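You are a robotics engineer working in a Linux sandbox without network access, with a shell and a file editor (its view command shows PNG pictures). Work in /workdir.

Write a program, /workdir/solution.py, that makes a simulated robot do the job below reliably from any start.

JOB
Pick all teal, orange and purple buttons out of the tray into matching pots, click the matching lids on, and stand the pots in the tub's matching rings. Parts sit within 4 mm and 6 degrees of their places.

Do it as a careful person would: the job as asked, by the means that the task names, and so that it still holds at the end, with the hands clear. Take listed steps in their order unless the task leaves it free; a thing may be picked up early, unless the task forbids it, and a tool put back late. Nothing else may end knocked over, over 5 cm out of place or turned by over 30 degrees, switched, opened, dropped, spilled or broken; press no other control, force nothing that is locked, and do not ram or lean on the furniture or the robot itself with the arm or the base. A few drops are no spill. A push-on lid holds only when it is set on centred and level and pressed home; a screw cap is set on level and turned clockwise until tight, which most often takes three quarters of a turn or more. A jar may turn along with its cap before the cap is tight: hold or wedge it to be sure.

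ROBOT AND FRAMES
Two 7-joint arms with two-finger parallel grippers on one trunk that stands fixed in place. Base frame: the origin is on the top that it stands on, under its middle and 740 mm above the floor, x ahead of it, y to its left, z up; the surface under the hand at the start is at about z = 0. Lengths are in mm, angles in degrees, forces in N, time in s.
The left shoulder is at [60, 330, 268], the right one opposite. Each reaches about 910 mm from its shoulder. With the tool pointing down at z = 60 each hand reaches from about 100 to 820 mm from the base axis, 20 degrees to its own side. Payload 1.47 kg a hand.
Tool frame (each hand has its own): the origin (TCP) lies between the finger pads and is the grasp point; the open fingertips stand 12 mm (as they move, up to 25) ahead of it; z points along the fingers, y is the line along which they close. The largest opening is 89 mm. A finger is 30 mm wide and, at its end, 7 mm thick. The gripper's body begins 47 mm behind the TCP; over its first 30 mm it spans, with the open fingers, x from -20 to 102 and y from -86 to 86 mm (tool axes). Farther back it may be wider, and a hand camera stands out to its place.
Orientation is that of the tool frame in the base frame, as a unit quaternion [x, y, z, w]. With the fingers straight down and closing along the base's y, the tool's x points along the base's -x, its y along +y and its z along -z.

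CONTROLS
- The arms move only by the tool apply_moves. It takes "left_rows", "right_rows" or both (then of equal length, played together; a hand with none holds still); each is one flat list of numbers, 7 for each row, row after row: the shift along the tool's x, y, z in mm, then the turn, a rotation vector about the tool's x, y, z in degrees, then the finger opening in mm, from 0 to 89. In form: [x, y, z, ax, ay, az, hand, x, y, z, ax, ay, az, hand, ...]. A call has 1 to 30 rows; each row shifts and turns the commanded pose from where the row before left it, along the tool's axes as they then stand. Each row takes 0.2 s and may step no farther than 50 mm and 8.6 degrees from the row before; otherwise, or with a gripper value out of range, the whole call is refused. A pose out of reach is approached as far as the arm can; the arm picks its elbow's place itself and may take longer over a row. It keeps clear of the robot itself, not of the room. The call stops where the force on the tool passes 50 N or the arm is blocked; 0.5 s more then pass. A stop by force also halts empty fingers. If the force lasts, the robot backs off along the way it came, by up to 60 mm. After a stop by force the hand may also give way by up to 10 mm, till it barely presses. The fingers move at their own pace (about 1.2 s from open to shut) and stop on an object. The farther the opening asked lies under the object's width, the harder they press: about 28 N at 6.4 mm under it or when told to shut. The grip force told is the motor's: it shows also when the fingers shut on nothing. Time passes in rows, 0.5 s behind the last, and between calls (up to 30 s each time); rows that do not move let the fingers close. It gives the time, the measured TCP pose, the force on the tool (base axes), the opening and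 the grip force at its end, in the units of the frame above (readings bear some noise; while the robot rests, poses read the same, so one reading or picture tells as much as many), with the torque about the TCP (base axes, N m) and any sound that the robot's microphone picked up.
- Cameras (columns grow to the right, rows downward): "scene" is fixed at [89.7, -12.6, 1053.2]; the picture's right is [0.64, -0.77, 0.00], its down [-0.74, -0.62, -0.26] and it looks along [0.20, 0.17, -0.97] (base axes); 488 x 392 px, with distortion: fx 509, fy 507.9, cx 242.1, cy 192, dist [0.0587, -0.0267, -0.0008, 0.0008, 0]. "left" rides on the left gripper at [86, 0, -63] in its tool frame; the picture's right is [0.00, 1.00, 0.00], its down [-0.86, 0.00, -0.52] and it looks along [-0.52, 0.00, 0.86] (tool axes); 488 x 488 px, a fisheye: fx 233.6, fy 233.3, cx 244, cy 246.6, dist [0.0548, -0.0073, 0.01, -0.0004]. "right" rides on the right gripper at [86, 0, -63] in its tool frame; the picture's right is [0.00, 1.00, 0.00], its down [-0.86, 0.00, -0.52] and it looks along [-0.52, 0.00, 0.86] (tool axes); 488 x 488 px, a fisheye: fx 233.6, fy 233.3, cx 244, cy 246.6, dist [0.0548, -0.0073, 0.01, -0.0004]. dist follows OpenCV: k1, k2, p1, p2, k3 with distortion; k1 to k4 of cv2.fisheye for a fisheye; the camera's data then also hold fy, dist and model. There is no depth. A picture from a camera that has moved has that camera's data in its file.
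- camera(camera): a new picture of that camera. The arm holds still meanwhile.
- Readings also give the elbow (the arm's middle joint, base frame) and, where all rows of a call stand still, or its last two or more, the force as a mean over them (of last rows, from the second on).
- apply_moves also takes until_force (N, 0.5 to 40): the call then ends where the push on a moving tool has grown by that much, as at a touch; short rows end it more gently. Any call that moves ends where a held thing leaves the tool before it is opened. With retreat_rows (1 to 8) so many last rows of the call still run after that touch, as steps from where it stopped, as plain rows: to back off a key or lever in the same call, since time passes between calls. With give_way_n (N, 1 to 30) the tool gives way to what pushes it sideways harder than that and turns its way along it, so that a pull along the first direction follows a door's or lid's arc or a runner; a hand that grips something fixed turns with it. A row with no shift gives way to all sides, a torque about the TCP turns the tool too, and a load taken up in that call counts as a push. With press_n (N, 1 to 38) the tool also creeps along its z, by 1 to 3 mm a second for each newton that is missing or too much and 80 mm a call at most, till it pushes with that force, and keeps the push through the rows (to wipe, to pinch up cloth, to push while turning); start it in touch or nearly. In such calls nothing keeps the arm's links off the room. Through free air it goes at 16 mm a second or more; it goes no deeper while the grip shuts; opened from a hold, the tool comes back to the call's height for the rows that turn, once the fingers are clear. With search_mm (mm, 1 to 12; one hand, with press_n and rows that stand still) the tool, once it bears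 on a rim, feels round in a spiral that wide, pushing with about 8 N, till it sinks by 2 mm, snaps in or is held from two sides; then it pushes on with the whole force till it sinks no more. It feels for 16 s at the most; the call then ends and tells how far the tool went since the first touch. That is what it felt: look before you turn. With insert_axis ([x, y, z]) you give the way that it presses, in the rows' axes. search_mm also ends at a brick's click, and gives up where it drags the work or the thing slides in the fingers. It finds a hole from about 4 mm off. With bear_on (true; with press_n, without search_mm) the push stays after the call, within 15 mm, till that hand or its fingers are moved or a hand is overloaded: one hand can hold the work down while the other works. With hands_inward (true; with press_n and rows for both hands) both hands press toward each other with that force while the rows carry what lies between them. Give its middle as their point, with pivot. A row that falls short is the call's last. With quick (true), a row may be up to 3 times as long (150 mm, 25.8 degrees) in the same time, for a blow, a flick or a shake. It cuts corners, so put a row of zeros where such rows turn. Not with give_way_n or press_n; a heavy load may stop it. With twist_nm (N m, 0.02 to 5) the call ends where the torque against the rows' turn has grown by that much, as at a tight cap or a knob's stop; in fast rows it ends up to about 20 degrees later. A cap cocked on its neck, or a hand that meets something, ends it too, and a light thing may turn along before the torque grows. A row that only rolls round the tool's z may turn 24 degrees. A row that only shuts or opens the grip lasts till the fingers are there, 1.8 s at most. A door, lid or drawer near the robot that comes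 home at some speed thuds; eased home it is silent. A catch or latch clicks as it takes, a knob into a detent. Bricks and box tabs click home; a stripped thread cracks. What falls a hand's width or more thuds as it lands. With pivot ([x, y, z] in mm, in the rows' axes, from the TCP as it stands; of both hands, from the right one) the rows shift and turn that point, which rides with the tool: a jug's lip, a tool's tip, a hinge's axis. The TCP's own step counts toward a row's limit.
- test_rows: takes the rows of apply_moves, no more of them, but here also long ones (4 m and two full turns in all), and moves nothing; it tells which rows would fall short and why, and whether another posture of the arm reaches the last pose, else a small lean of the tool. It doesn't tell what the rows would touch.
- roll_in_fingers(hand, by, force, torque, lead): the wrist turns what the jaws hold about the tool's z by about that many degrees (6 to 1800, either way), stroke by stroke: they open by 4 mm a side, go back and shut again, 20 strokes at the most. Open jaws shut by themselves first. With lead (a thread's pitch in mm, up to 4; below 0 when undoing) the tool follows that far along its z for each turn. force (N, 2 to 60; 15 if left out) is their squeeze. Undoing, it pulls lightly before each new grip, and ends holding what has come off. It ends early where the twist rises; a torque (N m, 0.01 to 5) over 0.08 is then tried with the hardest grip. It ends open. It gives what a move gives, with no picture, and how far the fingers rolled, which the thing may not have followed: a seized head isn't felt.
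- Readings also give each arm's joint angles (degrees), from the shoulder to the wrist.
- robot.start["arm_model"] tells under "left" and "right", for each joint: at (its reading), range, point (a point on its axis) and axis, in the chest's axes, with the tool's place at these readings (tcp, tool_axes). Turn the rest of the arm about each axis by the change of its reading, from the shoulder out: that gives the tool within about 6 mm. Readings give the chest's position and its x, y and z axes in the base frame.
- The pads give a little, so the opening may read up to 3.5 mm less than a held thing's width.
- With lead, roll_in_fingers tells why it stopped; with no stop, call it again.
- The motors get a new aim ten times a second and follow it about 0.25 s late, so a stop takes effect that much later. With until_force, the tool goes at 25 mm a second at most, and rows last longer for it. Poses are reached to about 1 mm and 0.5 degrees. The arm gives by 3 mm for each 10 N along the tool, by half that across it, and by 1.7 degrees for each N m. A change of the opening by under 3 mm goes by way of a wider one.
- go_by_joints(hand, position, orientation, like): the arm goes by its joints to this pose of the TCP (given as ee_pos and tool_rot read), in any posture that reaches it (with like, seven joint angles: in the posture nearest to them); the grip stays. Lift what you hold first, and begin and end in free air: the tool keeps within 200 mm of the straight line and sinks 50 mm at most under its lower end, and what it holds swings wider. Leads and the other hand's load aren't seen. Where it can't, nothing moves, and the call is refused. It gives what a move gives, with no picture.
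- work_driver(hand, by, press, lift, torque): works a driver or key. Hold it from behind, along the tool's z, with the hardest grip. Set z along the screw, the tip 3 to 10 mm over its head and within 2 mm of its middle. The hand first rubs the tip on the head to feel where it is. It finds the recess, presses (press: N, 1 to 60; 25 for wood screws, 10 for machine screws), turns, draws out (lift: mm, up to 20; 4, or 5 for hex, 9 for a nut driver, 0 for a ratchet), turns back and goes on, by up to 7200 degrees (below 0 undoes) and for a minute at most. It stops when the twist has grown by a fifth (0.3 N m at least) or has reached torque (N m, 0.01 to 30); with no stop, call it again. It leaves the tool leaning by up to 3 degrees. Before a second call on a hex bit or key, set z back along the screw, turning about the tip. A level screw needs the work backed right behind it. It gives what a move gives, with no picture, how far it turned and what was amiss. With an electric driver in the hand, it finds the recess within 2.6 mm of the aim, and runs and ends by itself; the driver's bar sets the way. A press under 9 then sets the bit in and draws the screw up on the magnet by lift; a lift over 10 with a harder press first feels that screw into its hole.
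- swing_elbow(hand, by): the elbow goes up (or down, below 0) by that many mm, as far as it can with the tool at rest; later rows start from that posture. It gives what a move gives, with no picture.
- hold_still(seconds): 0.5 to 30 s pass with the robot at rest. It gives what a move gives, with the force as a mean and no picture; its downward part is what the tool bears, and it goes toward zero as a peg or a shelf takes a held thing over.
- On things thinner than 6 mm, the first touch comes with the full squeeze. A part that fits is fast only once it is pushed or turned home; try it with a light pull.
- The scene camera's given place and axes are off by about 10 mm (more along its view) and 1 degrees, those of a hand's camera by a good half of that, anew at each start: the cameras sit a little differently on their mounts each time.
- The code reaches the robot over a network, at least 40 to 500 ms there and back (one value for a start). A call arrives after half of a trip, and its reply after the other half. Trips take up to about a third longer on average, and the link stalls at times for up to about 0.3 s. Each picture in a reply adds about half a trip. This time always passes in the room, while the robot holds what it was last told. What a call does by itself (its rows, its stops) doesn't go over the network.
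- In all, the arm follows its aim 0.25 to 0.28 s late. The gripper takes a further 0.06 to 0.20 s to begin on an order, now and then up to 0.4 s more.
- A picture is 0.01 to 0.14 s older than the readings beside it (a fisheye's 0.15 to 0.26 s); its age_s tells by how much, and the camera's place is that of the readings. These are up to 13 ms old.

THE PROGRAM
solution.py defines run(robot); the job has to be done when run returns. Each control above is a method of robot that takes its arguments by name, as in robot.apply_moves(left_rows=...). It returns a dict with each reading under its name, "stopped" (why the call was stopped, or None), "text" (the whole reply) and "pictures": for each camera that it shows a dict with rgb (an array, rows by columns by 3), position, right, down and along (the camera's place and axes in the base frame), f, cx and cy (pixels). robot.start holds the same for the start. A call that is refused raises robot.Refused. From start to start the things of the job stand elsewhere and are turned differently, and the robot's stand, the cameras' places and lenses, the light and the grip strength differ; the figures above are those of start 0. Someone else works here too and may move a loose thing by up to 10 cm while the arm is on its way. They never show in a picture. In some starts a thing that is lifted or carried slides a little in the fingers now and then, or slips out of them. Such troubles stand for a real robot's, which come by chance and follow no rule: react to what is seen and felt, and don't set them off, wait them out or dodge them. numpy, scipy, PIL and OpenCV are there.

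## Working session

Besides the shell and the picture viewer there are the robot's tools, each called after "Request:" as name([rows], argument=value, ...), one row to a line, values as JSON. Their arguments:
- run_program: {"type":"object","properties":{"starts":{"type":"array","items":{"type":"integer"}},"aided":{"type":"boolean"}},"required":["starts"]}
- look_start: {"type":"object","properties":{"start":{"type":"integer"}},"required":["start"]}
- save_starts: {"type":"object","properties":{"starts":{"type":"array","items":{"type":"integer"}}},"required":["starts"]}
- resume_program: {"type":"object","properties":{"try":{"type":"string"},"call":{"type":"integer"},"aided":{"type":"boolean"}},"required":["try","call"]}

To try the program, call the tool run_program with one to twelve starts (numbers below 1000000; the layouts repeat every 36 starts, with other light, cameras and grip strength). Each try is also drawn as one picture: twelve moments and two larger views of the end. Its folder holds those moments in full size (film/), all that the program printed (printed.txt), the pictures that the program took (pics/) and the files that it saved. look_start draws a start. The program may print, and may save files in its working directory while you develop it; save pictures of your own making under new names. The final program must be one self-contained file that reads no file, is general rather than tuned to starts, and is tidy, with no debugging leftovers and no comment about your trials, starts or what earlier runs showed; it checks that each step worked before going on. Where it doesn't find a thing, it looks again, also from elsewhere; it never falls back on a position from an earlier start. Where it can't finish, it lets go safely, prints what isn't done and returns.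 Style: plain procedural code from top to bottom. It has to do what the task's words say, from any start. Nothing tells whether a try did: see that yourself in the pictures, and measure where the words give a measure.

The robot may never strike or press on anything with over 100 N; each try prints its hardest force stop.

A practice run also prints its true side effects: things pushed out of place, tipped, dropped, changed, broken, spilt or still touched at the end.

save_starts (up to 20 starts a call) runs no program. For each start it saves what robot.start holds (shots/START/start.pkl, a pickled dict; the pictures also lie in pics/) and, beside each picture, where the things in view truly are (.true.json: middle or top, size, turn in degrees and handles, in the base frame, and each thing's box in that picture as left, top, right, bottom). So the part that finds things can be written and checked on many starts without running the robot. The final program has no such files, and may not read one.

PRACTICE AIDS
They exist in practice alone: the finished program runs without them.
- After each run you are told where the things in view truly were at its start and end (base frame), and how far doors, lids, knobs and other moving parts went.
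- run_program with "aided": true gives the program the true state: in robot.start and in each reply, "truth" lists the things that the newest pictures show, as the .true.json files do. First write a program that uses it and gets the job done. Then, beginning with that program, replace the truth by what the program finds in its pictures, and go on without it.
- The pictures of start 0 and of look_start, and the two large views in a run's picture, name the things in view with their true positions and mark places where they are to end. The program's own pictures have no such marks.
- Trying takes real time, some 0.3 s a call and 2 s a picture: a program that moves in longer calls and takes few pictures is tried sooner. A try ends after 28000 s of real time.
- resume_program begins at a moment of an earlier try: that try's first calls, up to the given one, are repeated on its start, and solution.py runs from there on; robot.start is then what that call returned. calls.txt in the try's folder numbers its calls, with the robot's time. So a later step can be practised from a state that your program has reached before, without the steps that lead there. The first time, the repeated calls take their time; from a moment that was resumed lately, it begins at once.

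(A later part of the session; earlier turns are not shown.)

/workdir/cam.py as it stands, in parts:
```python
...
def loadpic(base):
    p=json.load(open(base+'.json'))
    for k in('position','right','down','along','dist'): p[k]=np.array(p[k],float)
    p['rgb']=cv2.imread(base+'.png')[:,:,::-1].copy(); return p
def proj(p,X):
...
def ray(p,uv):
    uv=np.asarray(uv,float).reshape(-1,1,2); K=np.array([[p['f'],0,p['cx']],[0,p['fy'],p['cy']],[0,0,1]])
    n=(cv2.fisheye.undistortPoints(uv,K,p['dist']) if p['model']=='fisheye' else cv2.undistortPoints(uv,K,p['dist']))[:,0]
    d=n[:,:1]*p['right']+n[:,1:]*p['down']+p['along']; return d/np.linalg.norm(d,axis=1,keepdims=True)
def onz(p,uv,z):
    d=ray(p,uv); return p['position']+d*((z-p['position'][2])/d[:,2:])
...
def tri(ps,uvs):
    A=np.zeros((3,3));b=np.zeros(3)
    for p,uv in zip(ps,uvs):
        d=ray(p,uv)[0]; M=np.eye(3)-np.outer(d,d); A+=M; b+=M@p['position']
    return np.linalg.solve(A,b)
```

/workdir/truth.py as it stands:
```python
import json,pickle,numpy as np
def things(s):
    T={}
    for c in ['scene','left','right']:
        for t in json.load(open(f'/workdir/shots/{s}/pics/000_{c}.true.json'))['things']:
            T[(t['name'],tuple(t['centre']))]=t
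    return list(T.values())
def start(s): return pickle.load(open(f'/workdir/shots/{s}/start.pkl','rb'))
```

View /workdir/tmp/m.png

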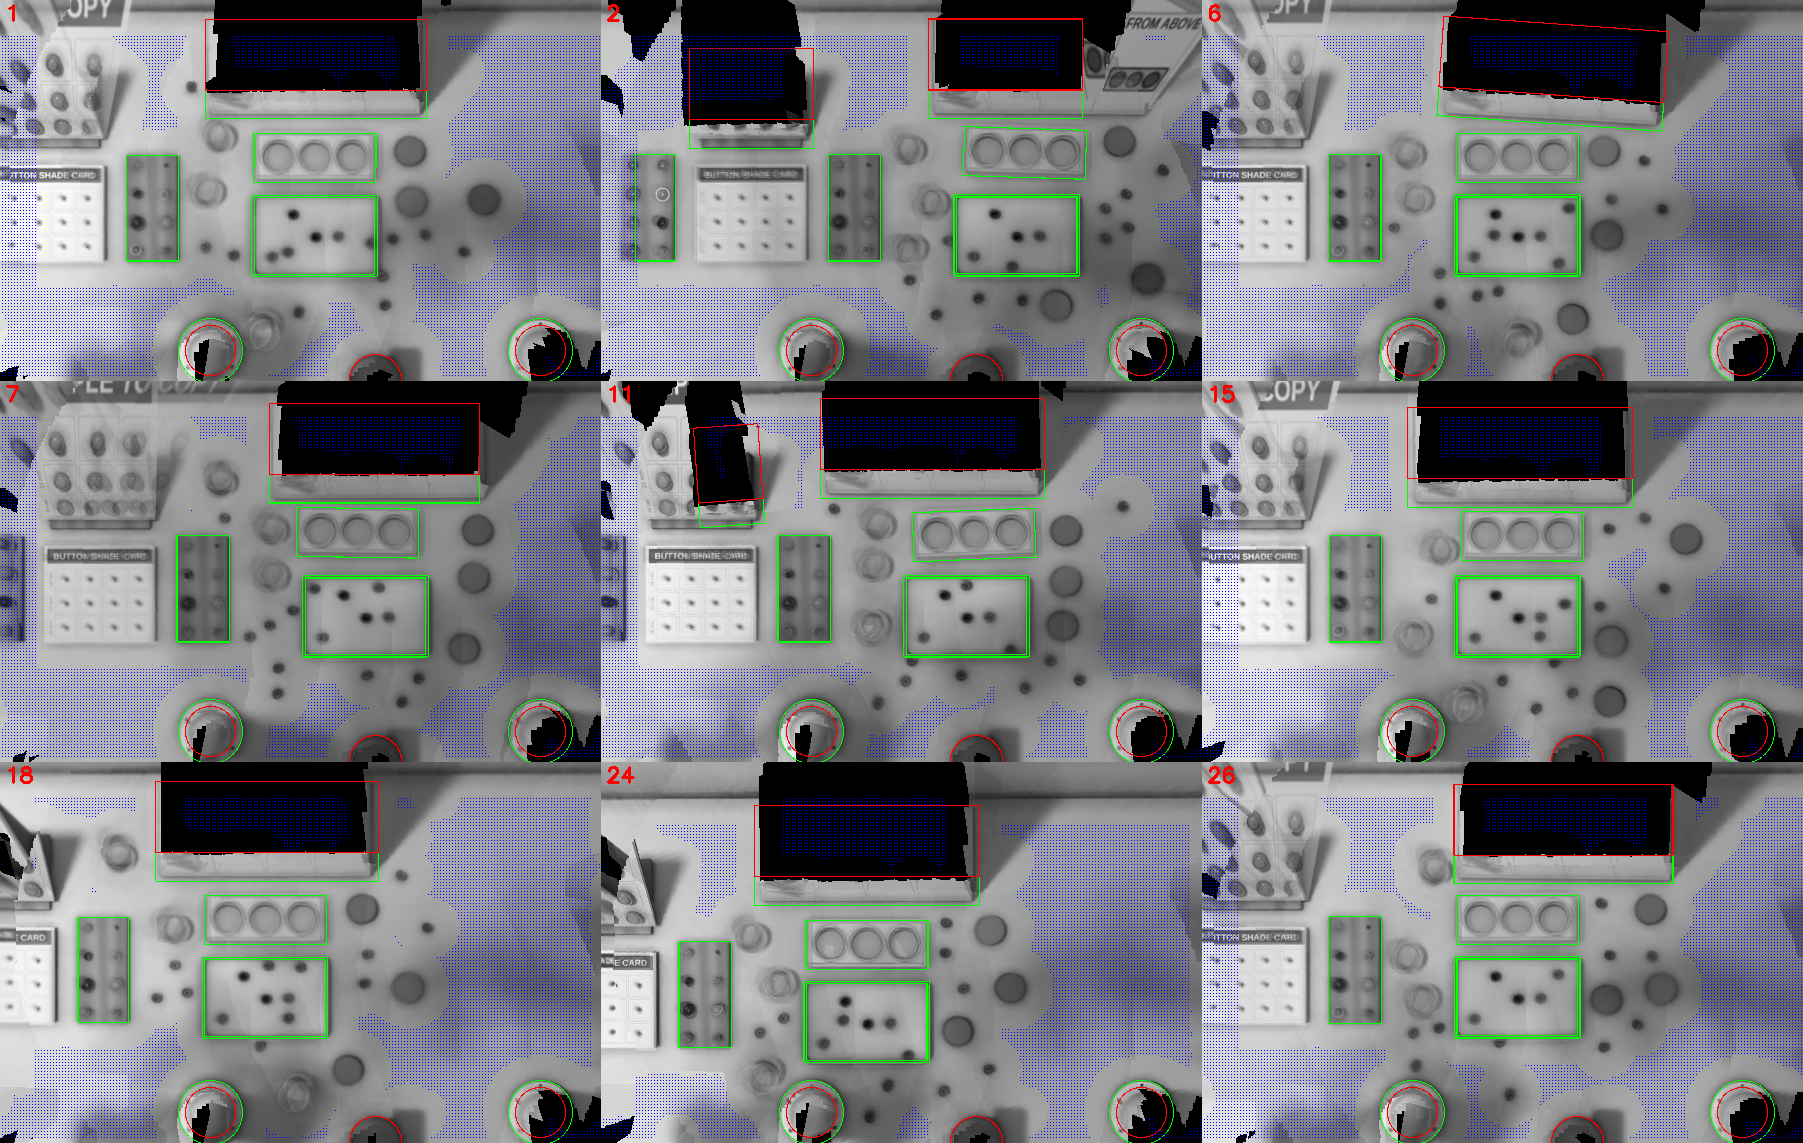

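```bash
cd /workdir && cat mont.py cam.py && ls runs/015_start2/pics | head -40 && python3 - <<'E'
from truth import *
for t in things(2): print(t['name'],t['centre'],t.get('size'),t.get('turn'))
print(things(2)[0])
s=start(2); print(s.keys()); print(s['arm_model'])
E
```

```text
import sys,cv2,numpy as np
# mont.py out cols scale files...
out,cols,sc=sys.argv[1],int(sys.argv[2]),float(sys.argv[3])
ims=[]
for f in sys.argv[4:]:
    im=cv2.imread(f); im=cv2.resize(im,(int(488*sc),int(488*sc*im.shape[0]/im.shape[1])),interpolation=cv2.INTER_CUBIC if sc>1 else cv2.INTER_AREA)
    c=np.zeros((int(488*sc),int(488*sc),3),np.uint8); c[:im.shape[0]]=im[:c.shape[0]]
    cv2.putText(c,f.split('/')[-1][:-4],(3,15),0,0.5,(0,255,255),1); ims.append(c)
while len(ims)%cols: ims.append(ims[0]*0)
cv2.imwrite(out,np.vstack([np.hstack(ims[i:i+cols]) for i in range(0,len(ims),cols)]))
import numpy as np, cv2, json
def loadpic(base):
    p=json.load(open(base+'.json'))
    for k in('position','right','down','along','dist'): p[k]=np.array(p[k],float)
    p['rgb']=cv2.imread(base+'.png')[:,:,::-1].copy(); return p
def proj(p,X):
    X=np.asarray(X,float); d=X-p['position']; x,y,z=d@p['right'],d@p['down'],d@p['along']; k=p['dist']
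    if p['model']=='fisheye':
        r=np.hypot(x,y)+1e-9; t=np.arctan2(r,z); t2=t*t; s=t*(1+t2*(k[0]+t2*(k[1]+t2*(k[2]+t2*k[3]))))/r
        u,v=x*s,y*s
    else:
        z=np.maximum(z,1); x,y=x/z,y/z; r2=np.minimum(x*x+y*y,1.0); s=1+r2*(k[0]+r2*(k[1]+r2*k[4]))
        u=x*s+2*k[2]*x*y+k[3]*(r2+2*x*x); v=y*s+k[2]*(r2+2*y*y)+2*k[3]*x*y
    return np.stack([p['cx']+p['f']*u,p['cy']+p['fy']*v],-1)
def ray(p,uv):
    uv=np.asarray(uv,float).reshape(-1,1,2); K=np.array([[p['f'],0,p['cx']],[0,p['fy'],p['cy']],[0,0,1]])
    n=(cv2.fisheye.undistortPoints(uv,K,p['dist']) if p['model']=='fisheye' else cv2.undistortPoints(uv,K,p['dist']))[:,0]
    d=n[:,:1]*p['right']+n[:,1:]*p['down']+p['along']; return d/np.linalg.norm(d,axis=1,keepdims=True)
def onz(p,uv,z):
    d=ray(p,uv); return p['position']+d*((z-p['position'][2])/d[:,2:])
def topdown(p,x0,x1,y0,y1,z,res):
    X,Y=np.meshgrid(np.arange(x1,x0,-res),np.arange(y1,y0,-res),indexing='ij')
    uv=proj(p,np.stack([X,Y,X*0+z],-1)).astype(np.float32)
    return cv2.remap(p['rgb'],uv[...,0],uv[...,1],cv2.INTER_LINEAR)
def tri(ps,uvs):
    A=np.zeros((3,3));b=np.zeros(3)
    for p,uv in zip(ps,uvs):
        d=ray(p,uv)[0]; M=np.eye(3)-np.outer(d,d); A+=M; b+=M@p['position']
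    return np.linalg.solve(A,b)
000_left.json
000_left.png
000_right.json
000_right.png
000_scene.json
000_scene.png
015_left.json
015_left.png
018_left.json
018_left.png
021_left.json
021_left.png
025_left.json
025_left.png
028_left.json
028_left.png
032_left.json
032_left.png
036_left.json
036_left.png
039_left.json
039_left.png
042_left.json
042_left.png
046_left.json
046_left.png
049_left.json
049_left.png
053_left.json
053_left.png
order tub [455.0, -97.0, 12.0] [244.0, 98.0, 24.0] None
teal button pot [354.0, 93.0, 21.0] [54.0, 54.0, 42.0] None
teal coat button [160.0, -91.0, 7.0] [19.0, 19.0, 14.0] None
teal coat button [420.0, -371.0, 7.0] [19.0, 19.0, 14.0] None
teal coat button [164.0, -3.0, 7.0] [19.0, 19.0, 14.0] None
teal coat button [373.0, -297.0, 7.0] [19.0, 19.0, 14.0] None
orange button pot [458.0, 139.0, 21.0] [54.0, 54.0, 42.0] None
orange coat button [278.0, 58.0, 7.0] [19.0, 19.0, 14.0] None
orange coat button [306.0, -302.0, 7.0] [19.0, 19.0, 14.0] None
orange coat button [344.0, -256.0, 7.0] [19.0, 19.0, 14.0] None
orange coat button [284.0, -257.0, 7.0] [19.0, 19.0, 14.0] None
purple button pot [263.0, 137.0, 21.0] [54.0, 54.0, 42.0] None
purple coat button [132.0, 82.0, 7.0] [19.0, 19.0, 14.0] None
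purple coat button [229.0, -71.0, 11.0] [19.0, 19.0, 14.0] None
purple coat button [201.0, 135.0, 7.0] [19.0, 19.0, 14.0] None
teal snap lid [202.0, -343.0, 5.0] [59.0, 59.0, 10.0] None
{'name': 'order tub', 'centre': [455.0, -97.0, 12.0], 'size': [244.0, 98.0, 24.0], 'yaw': -92.0, 'tilt': 0, 'foot_top_z': [0.0, 24.0], 'box': [432, 258, 503, 300]}
dict_keys(['stopped', 'text', 'time_s', 'left_ee_pos', 'left_tool_rot', 'left_force', 'left_torque', 'left_gripper_width', 'left_gripper_force', 'left_joint angles', 'left_elbow', 'right_ee_pos', 'right_tool_rot', 'right_force', 'right_torque', 'right_gripper_width', 'right_gripper_force', 'right_joint angles', 'right_elbow', 'chest position', 'chest axes', 'pictures', 'arm_model'])
{'left': {'at': [35.22, -10.44, 4.07, 118.39, 0.85, 71.88, -141.07], 'range': [[-175.0, 175.0], [-116.0, 118.0], [-175.0, 175.0], [-3.0, 181.0], [-175.0, 175.0], [-95.0, 178.0], [-175.0, 175.0]], 'point': [[60.0, 330.0, 0.0], [60.0, 330.0, 0.0], [16.6, 360.6, 288.2], [56.6, 327.9, 297.7], [327.7, 107.1, 265.7], [327.7, 107.1, 265.7], [387.0, 59.0, 168.9]], 'axis': [[0.0, 0.0, -1.0], [0.5767, 0.817, 0.0], [0.148, -0.1045, -0.9834], [0.6322, 0.7747, 0.0129], [-0.7394, 0.5984, 0.3085], [0.6287, 0.7776, -0.0013], [-0.0012, 0.0026, 1.0]], 'slides': [False, False, False, False, False, False, False], 'tcp': [387.1, 58.6, 19.1], 'tool_axes': [[-1.0, 0.0005, -0.0012], [0.0005, 1.0, -0.0026], [0.0012, -0.0026, -1.0]]}, 'right': {'at': [-105.61, -19.63, 37.8, 122.44, 12.38, 73.68, 107.02], 'range': [[-175.0, 175.0], [-116.0, 118.0], [-175.0, 175.0], [-3.0, 181.0], [-175.0, 175.0], [-95.0, 178.0], [-175.0, 175.0]], 'point': [[60.0, -330.0, 0.0], [60.0, -330.0, 0.0], [86.5, -235.2, 276.0], [107.0, -281.5, 289.9], [225.2, -611.3, 266.3], [225.2, -611.3, 266.3], [247.4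, -684.0, 169.3]], 'axis': [[0.0, 0.0, 1.0], [0.9631, -0.2691, 0.0], [0.0904, 0.3236, 0.9419], [0.9164, 0.3433, -0.2059], [0.2806, -0.9177, -0.2811], [0.9563, 0.2925, -0.0002], [-0.0002, 0.0, -1.0]], 'slides': [False, False, False, False, False, False, False], 'tcp': [247.4, -684.0, 19.5], 'tool_axes': [[-1.0, 0.0003, 0.0002], [0.0003, 1.0, 0.0], [-0.0002, 0.0, -1.0]]}}
```

```bash
cd /workdir && python3 mont.py tmp/m2.png 4 0.85 $(ls runs/015_start2/pics/0[1-9]*_left.png) && tail -20 runs/015_start2/log.txt | cut -c1-200
```

```text
mq l [387  59 340] err [-1.  -1.  -1.1] [ 0.2 -0.1 -0. ] w 89.0 Fz -0.8 t 1.3 [35, -10, 4, 110, 0, 80, -140] [56, 325, 567]
home l [387  59 340] err [-0.1 -0.1  0.1] [ 0.1 -0.1  0. ] w 89.0 Fz 0.0 t 6.2 [32, -10, 6, 109, 1, 80, 63] [53, 324, 568]
mq r [ 247 -684  340] err [ 2.6  3.  -0.6] [0. 0. 0.] w 89.3 Fz -0.4 t 7.6 [-104, -19, 35, 114, 11, 82, 107] [105, -279, 556]
home r [ 247 -684  340] err [ 0.1  0.  -0.4] [-0.   0.2 -0.1] w 89.3 Fz -0.3 t 11.9 [-59, -15, -2, 114, 0, 80, -64] [44, -310, 566]
home r [ 488 -367  400] err [0.5 0.3 0.2] [ 0.   0.  -0.1] w 89.3 Fz 0.8 t 14.1 [-6, -7, 1, 96, 0, 90, 0] [72, -327, 562]
mq r [ 279 -349  520] err [-1.   0.2  0.3] [0.  0.1 0. ] w 89.3 Fz -0.7 t 16.3 [-6, -34, 0, 97, 0, 117, 0] [-63, -314, 539]
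mq l [400 500 240] err [-1.7  1.4  1.8] [ 0.1 -0.2 -0.2] w 89.0 Fz -0.1 t 20.1 [3, -20, -27, 132, -9, 66, 71] [6, 357, 558]
mq l [400 360 240] err [ 1.3 -2.6  3. ] [ 0.   0.  -0.1] w 89.0 Fz 0.8 t 22.4 [9, -26, -12, 138, -5, 66, 90] [-19, 353, 553]
mq l [400 220 240] err [-1.  -2.5  0.2] [ 0.   0.  -0.1] w 89.0 Fz -0.8 t 24.7 [17, -22, 0, 136, 0, 65, 108] [0, 347, 555]
mq l [400  80 240] err [ 0.8  1.3 -1.3] [ 0.2 -0.  -0.1] w 89.0 Fz -0.4 t 27.0 [23, -9, 12, 125, 2, 64, 124] [57, 319, 565]
mq l [400 -60 240] err [-1.1  2.6  0.4] [ 0.  -0.2 -0.1] w 89.0 Fz 1.1 t 29.3 [30, 8, 19, 105, -3, 66, 141] [130, 267, 549]
mq l [ 380 -190  240] err [-1.8  1.5  1.9] [-0.2 -0.1  0.1] w 89.0 Fz -0.4 t 31.8 [42, 28, 22, 77, -11, 75, 144] [181, 190, 501]
mq l [ 230 -230  240] err [-1.3  0.7  0.7] [0.  0.2 0. ] w 89.0 Fz -0.7 t 37.8 [34, 30, 51, 85, -24, 75, -1] [182, 196, 503]
mq l [250 -90 240] err [1.  1.1 1.4] [ 0.   0.2 -0. ] w 89.0 Fz -0.4 t 40.1 [3, -4, 60, 117, 4, 65, -27] [60, 283, 562]
mq l [250  50 240] err [ 0.9  0.6 -0.5] [-0.   0.2  0. ] w 89.0 Fz 0.4 t 42.4 [10, -34, 38, 139, 21, 70, -54] [-75, 319, 533]
mq l [250 190 240] err [ 0.7  1.7 -0.2] [ 0.   0.2 -0. ] w 89.0 Fz 0.1 t 44.8 [10, -53, 19, 153, 15, 78, -70] [-145, 353, 483]
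mq l [280 330 240] err [-0.5  1.4  1.4] [ 0.   0.2 -0. ] w 89.0 Fz 0.1 t 47.1 [0, -54, 0, 156, 0, 78, -90] [-150, 330, 479]
mq l [250 470 240] err [3.1 1.5 0.1] [-0.   0.2  0. ] w 89.0 Fz -0.1 t 49.4 [-9, -52, -20, 153, -16, 78, -108] [-145, 311, 483]
```

View /workdir/tmp/m2.png

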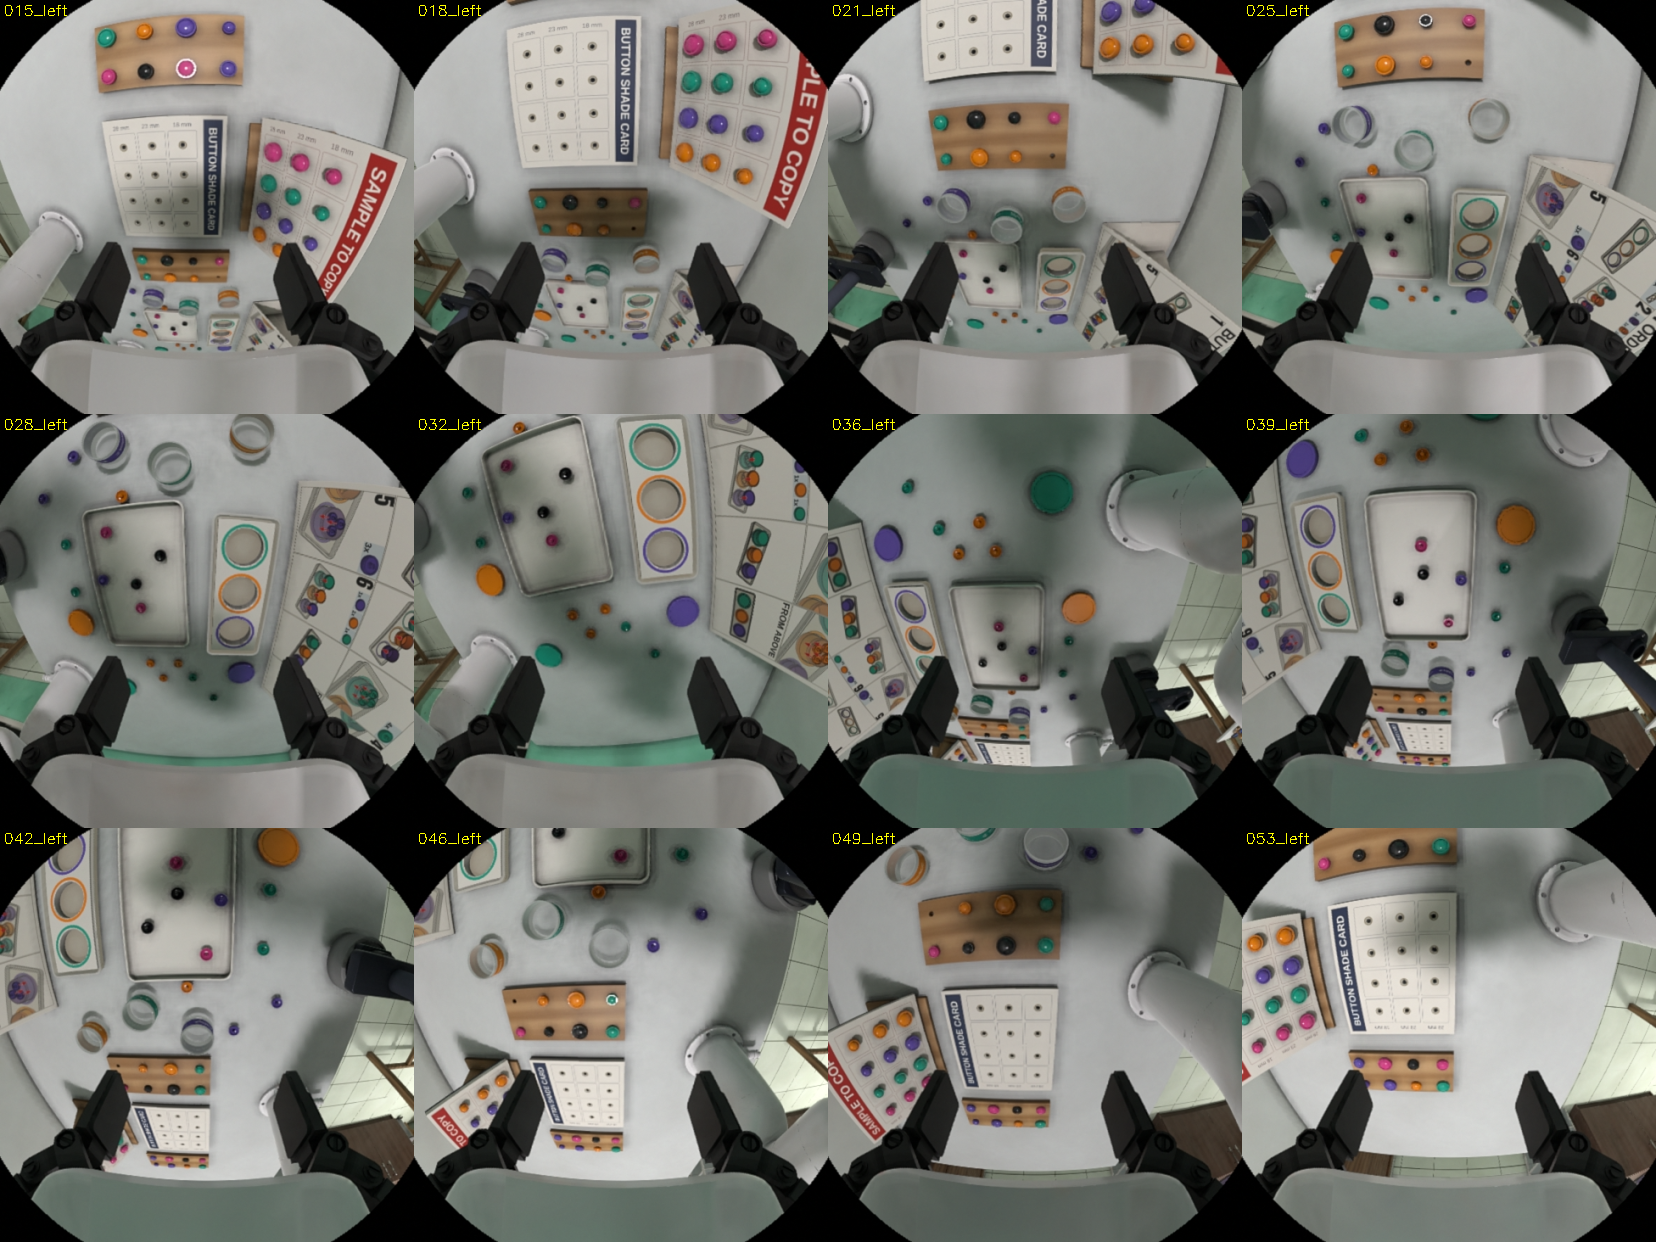

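```bash
cd /workdir && ls runs/015_start2 runs/015_start2/film && python3 - <<'E'
import cv2,glob,numpy as np
fs=[sorted(glob.glob(f'runs/015_start{s}/film/*'))[i] for s,i in((2,7),(18,7),(24,-1),(2,-1))]
ims=[cv2.resize(cv2.imread(f),(800,600)) for f in fs]; print(fs,cv2.imread(fs[0]).shape)
cv2.imwrite('tmp/m2.png',np.vstack([np.hstack(ims[:2]),np.hstack(ims[2:])]))
E
```

```text
runs/015_start2:
calls.txt
film
film.png
log.txt
pics
printed.txt
solution.py

runs/015_start2/film:
00_0s.png
01_6s.png
02_12s.png
03_12s.png
04_20s.png
05_25s.png
06_32s.png
07_38s.png
08_43s.png
09_43s.png
10_49s.png
11_50s.png
['runs/015_start2/film/07_38s.png', 'runs/015_start18/film/07_28s.png', 'runs/015_start24/film/11_52s.png', 'runs/015_start2/film/11_50s.png'] (400, 640, 3)
```

View /workdir/tmp/m2.png

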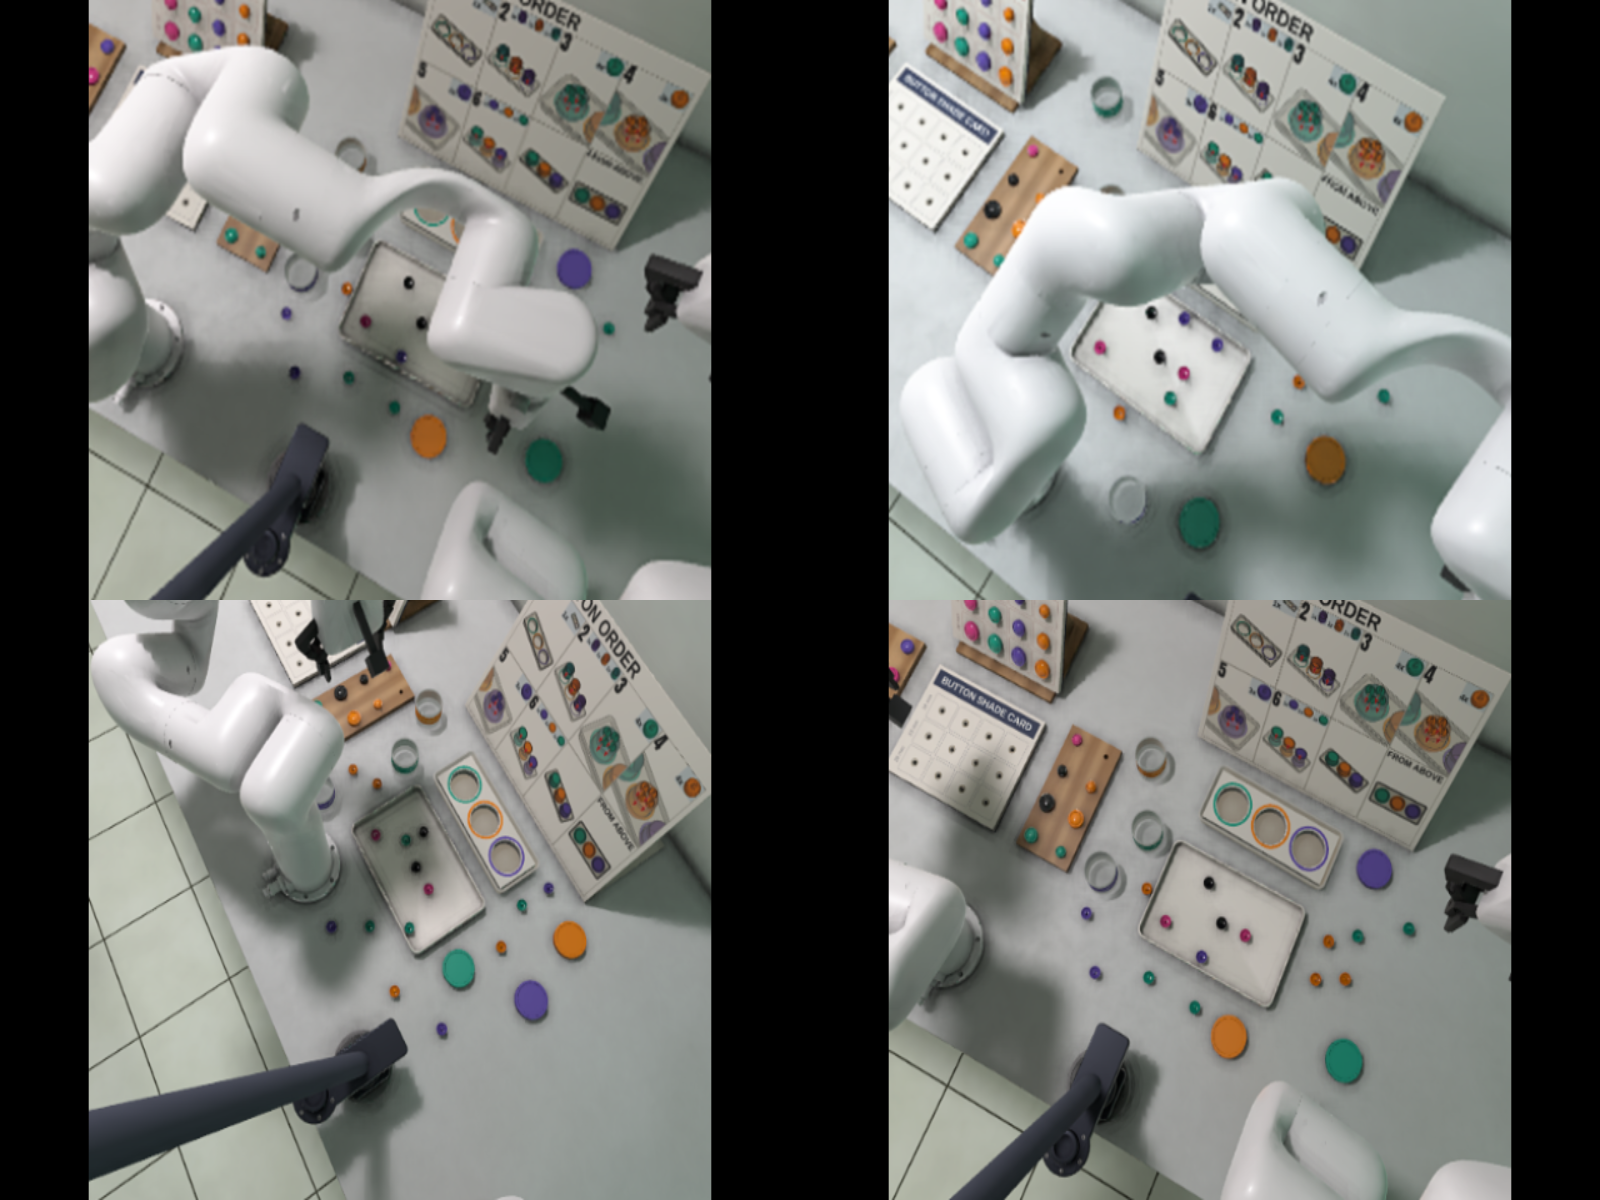

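```bash
cd /workdir && python3 mont.py tmp/m2.png 3 1.2 runs/015_start2/pics/{000_scene,021_left,025_left,039_left,042_left,046_left}.png
```

```text
(no output)
```

View /workdir/tmp/m2.png

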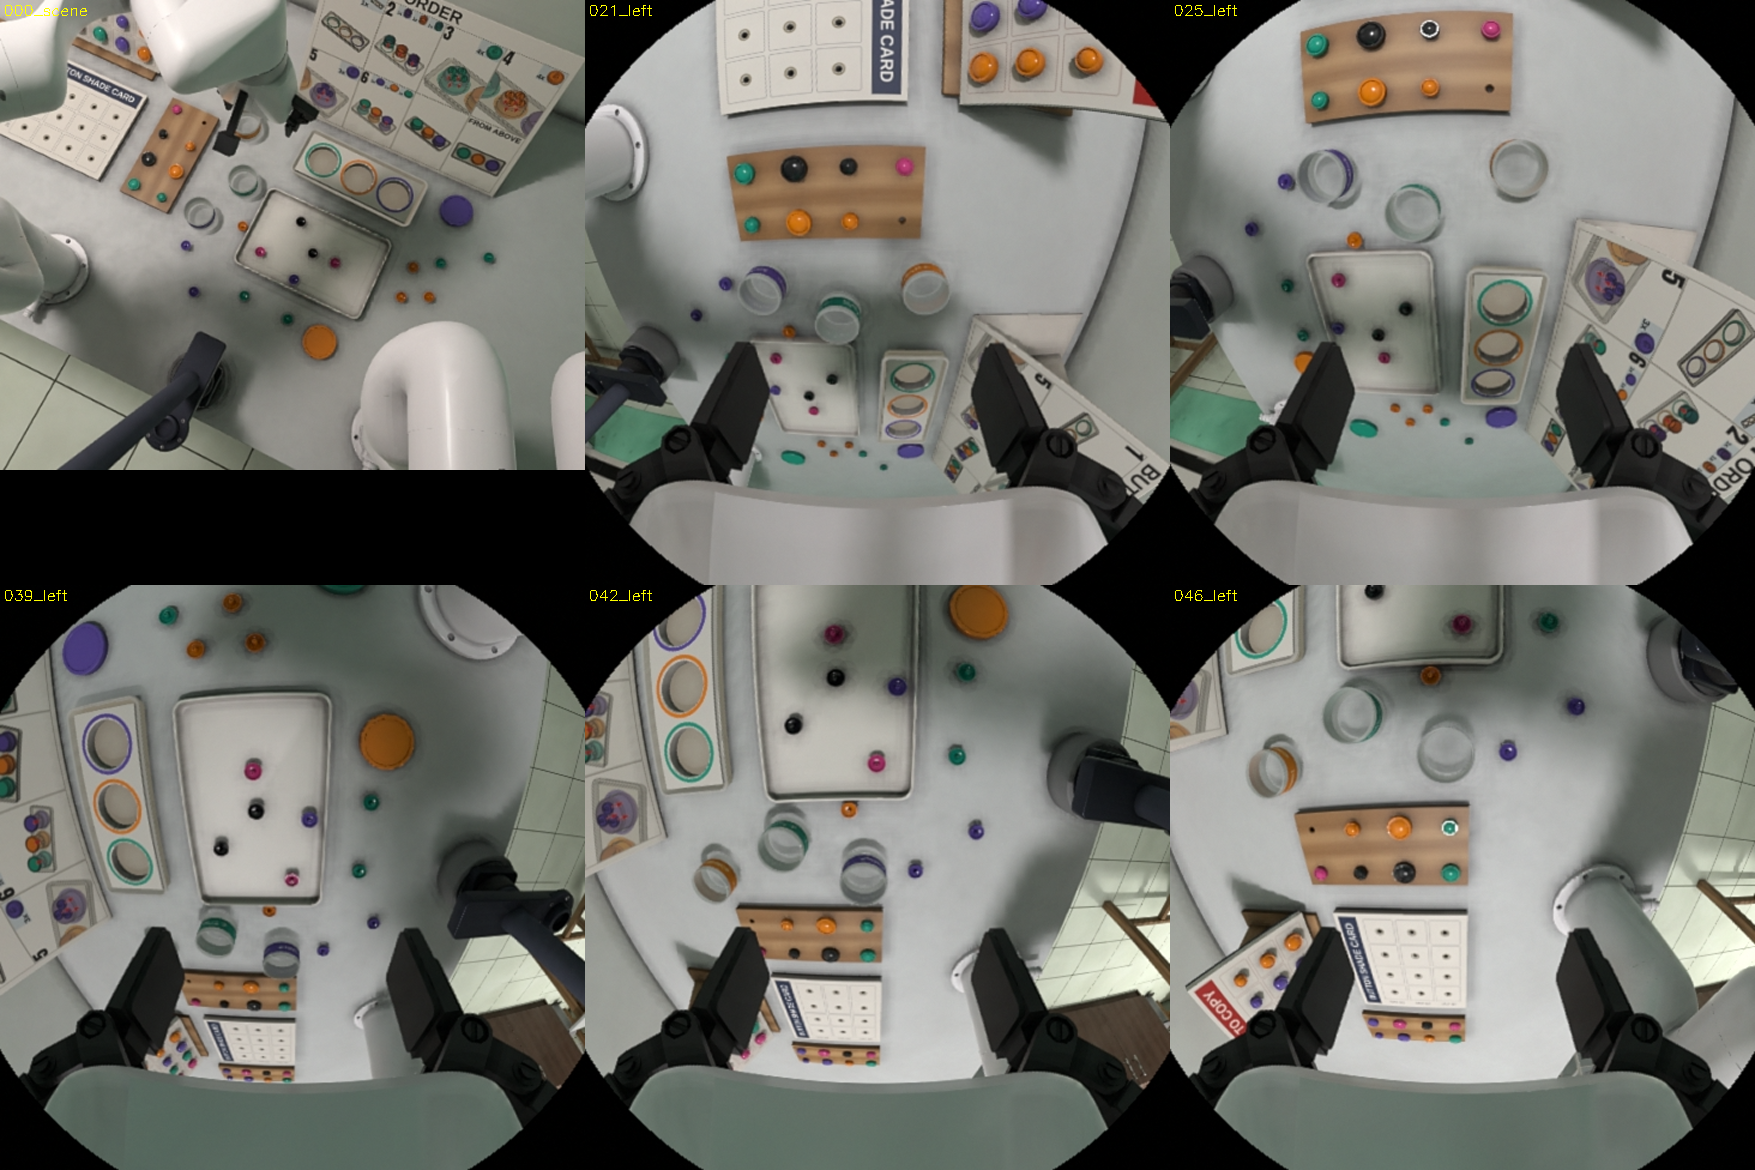

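```bash
cd /workdir && python3 - <<'E'
from cam import *
P=[loadpic('runs/015_start2/pics/'+n) for n in('000_scene','039_left','042_left','021_left')]
for uv in([(197,332),(448,349),(488,224)],[(226,341),(457,306),(501,178)]):
    uv=np.array(uv)/1.2; X=tri(P[:3],uv); print(X.round(),[ (proj(p,X)-u).round() for p,u in zip(P,uv)])
# tube
for u in((150,410),(90,460)):
    print([onz(P[0],np.array(u)/1.2,z).round() for z in(200,300,400,500,600)])
for u in((520,365),(575,420)):
    d=ray(P[1],np.array(u)/1.2)[0]; e=P[1]['position']; print((e+d*(0-e[1])/d[1]).round())
E
```

```text
[51. 30. 65.] [array([-1., -7.]), array([ 6., -9.]), array([3., 5.])]
[ 54. -21.  61.] [array([-1., -4.]), array([ 6., -4.]), array([-2.,  1.])]
[array([[-82.,   7., 200.]]), array([[-66., -10., 300.]]), array([[-50., -26., 400.]]), array([[-35., -43., 500.]]), array([[-19., -59., 600.]])]
[array([[-175.,   47.,  200.]]), array([[-149.,   26.,  300.]]), array([[-123.,    5.,  400.]]), array([[-97., -16., 500.]]), array([[-71., -37., 600.]])]
[ 22.   0. 148.]
[  5.   0. 224.]
```

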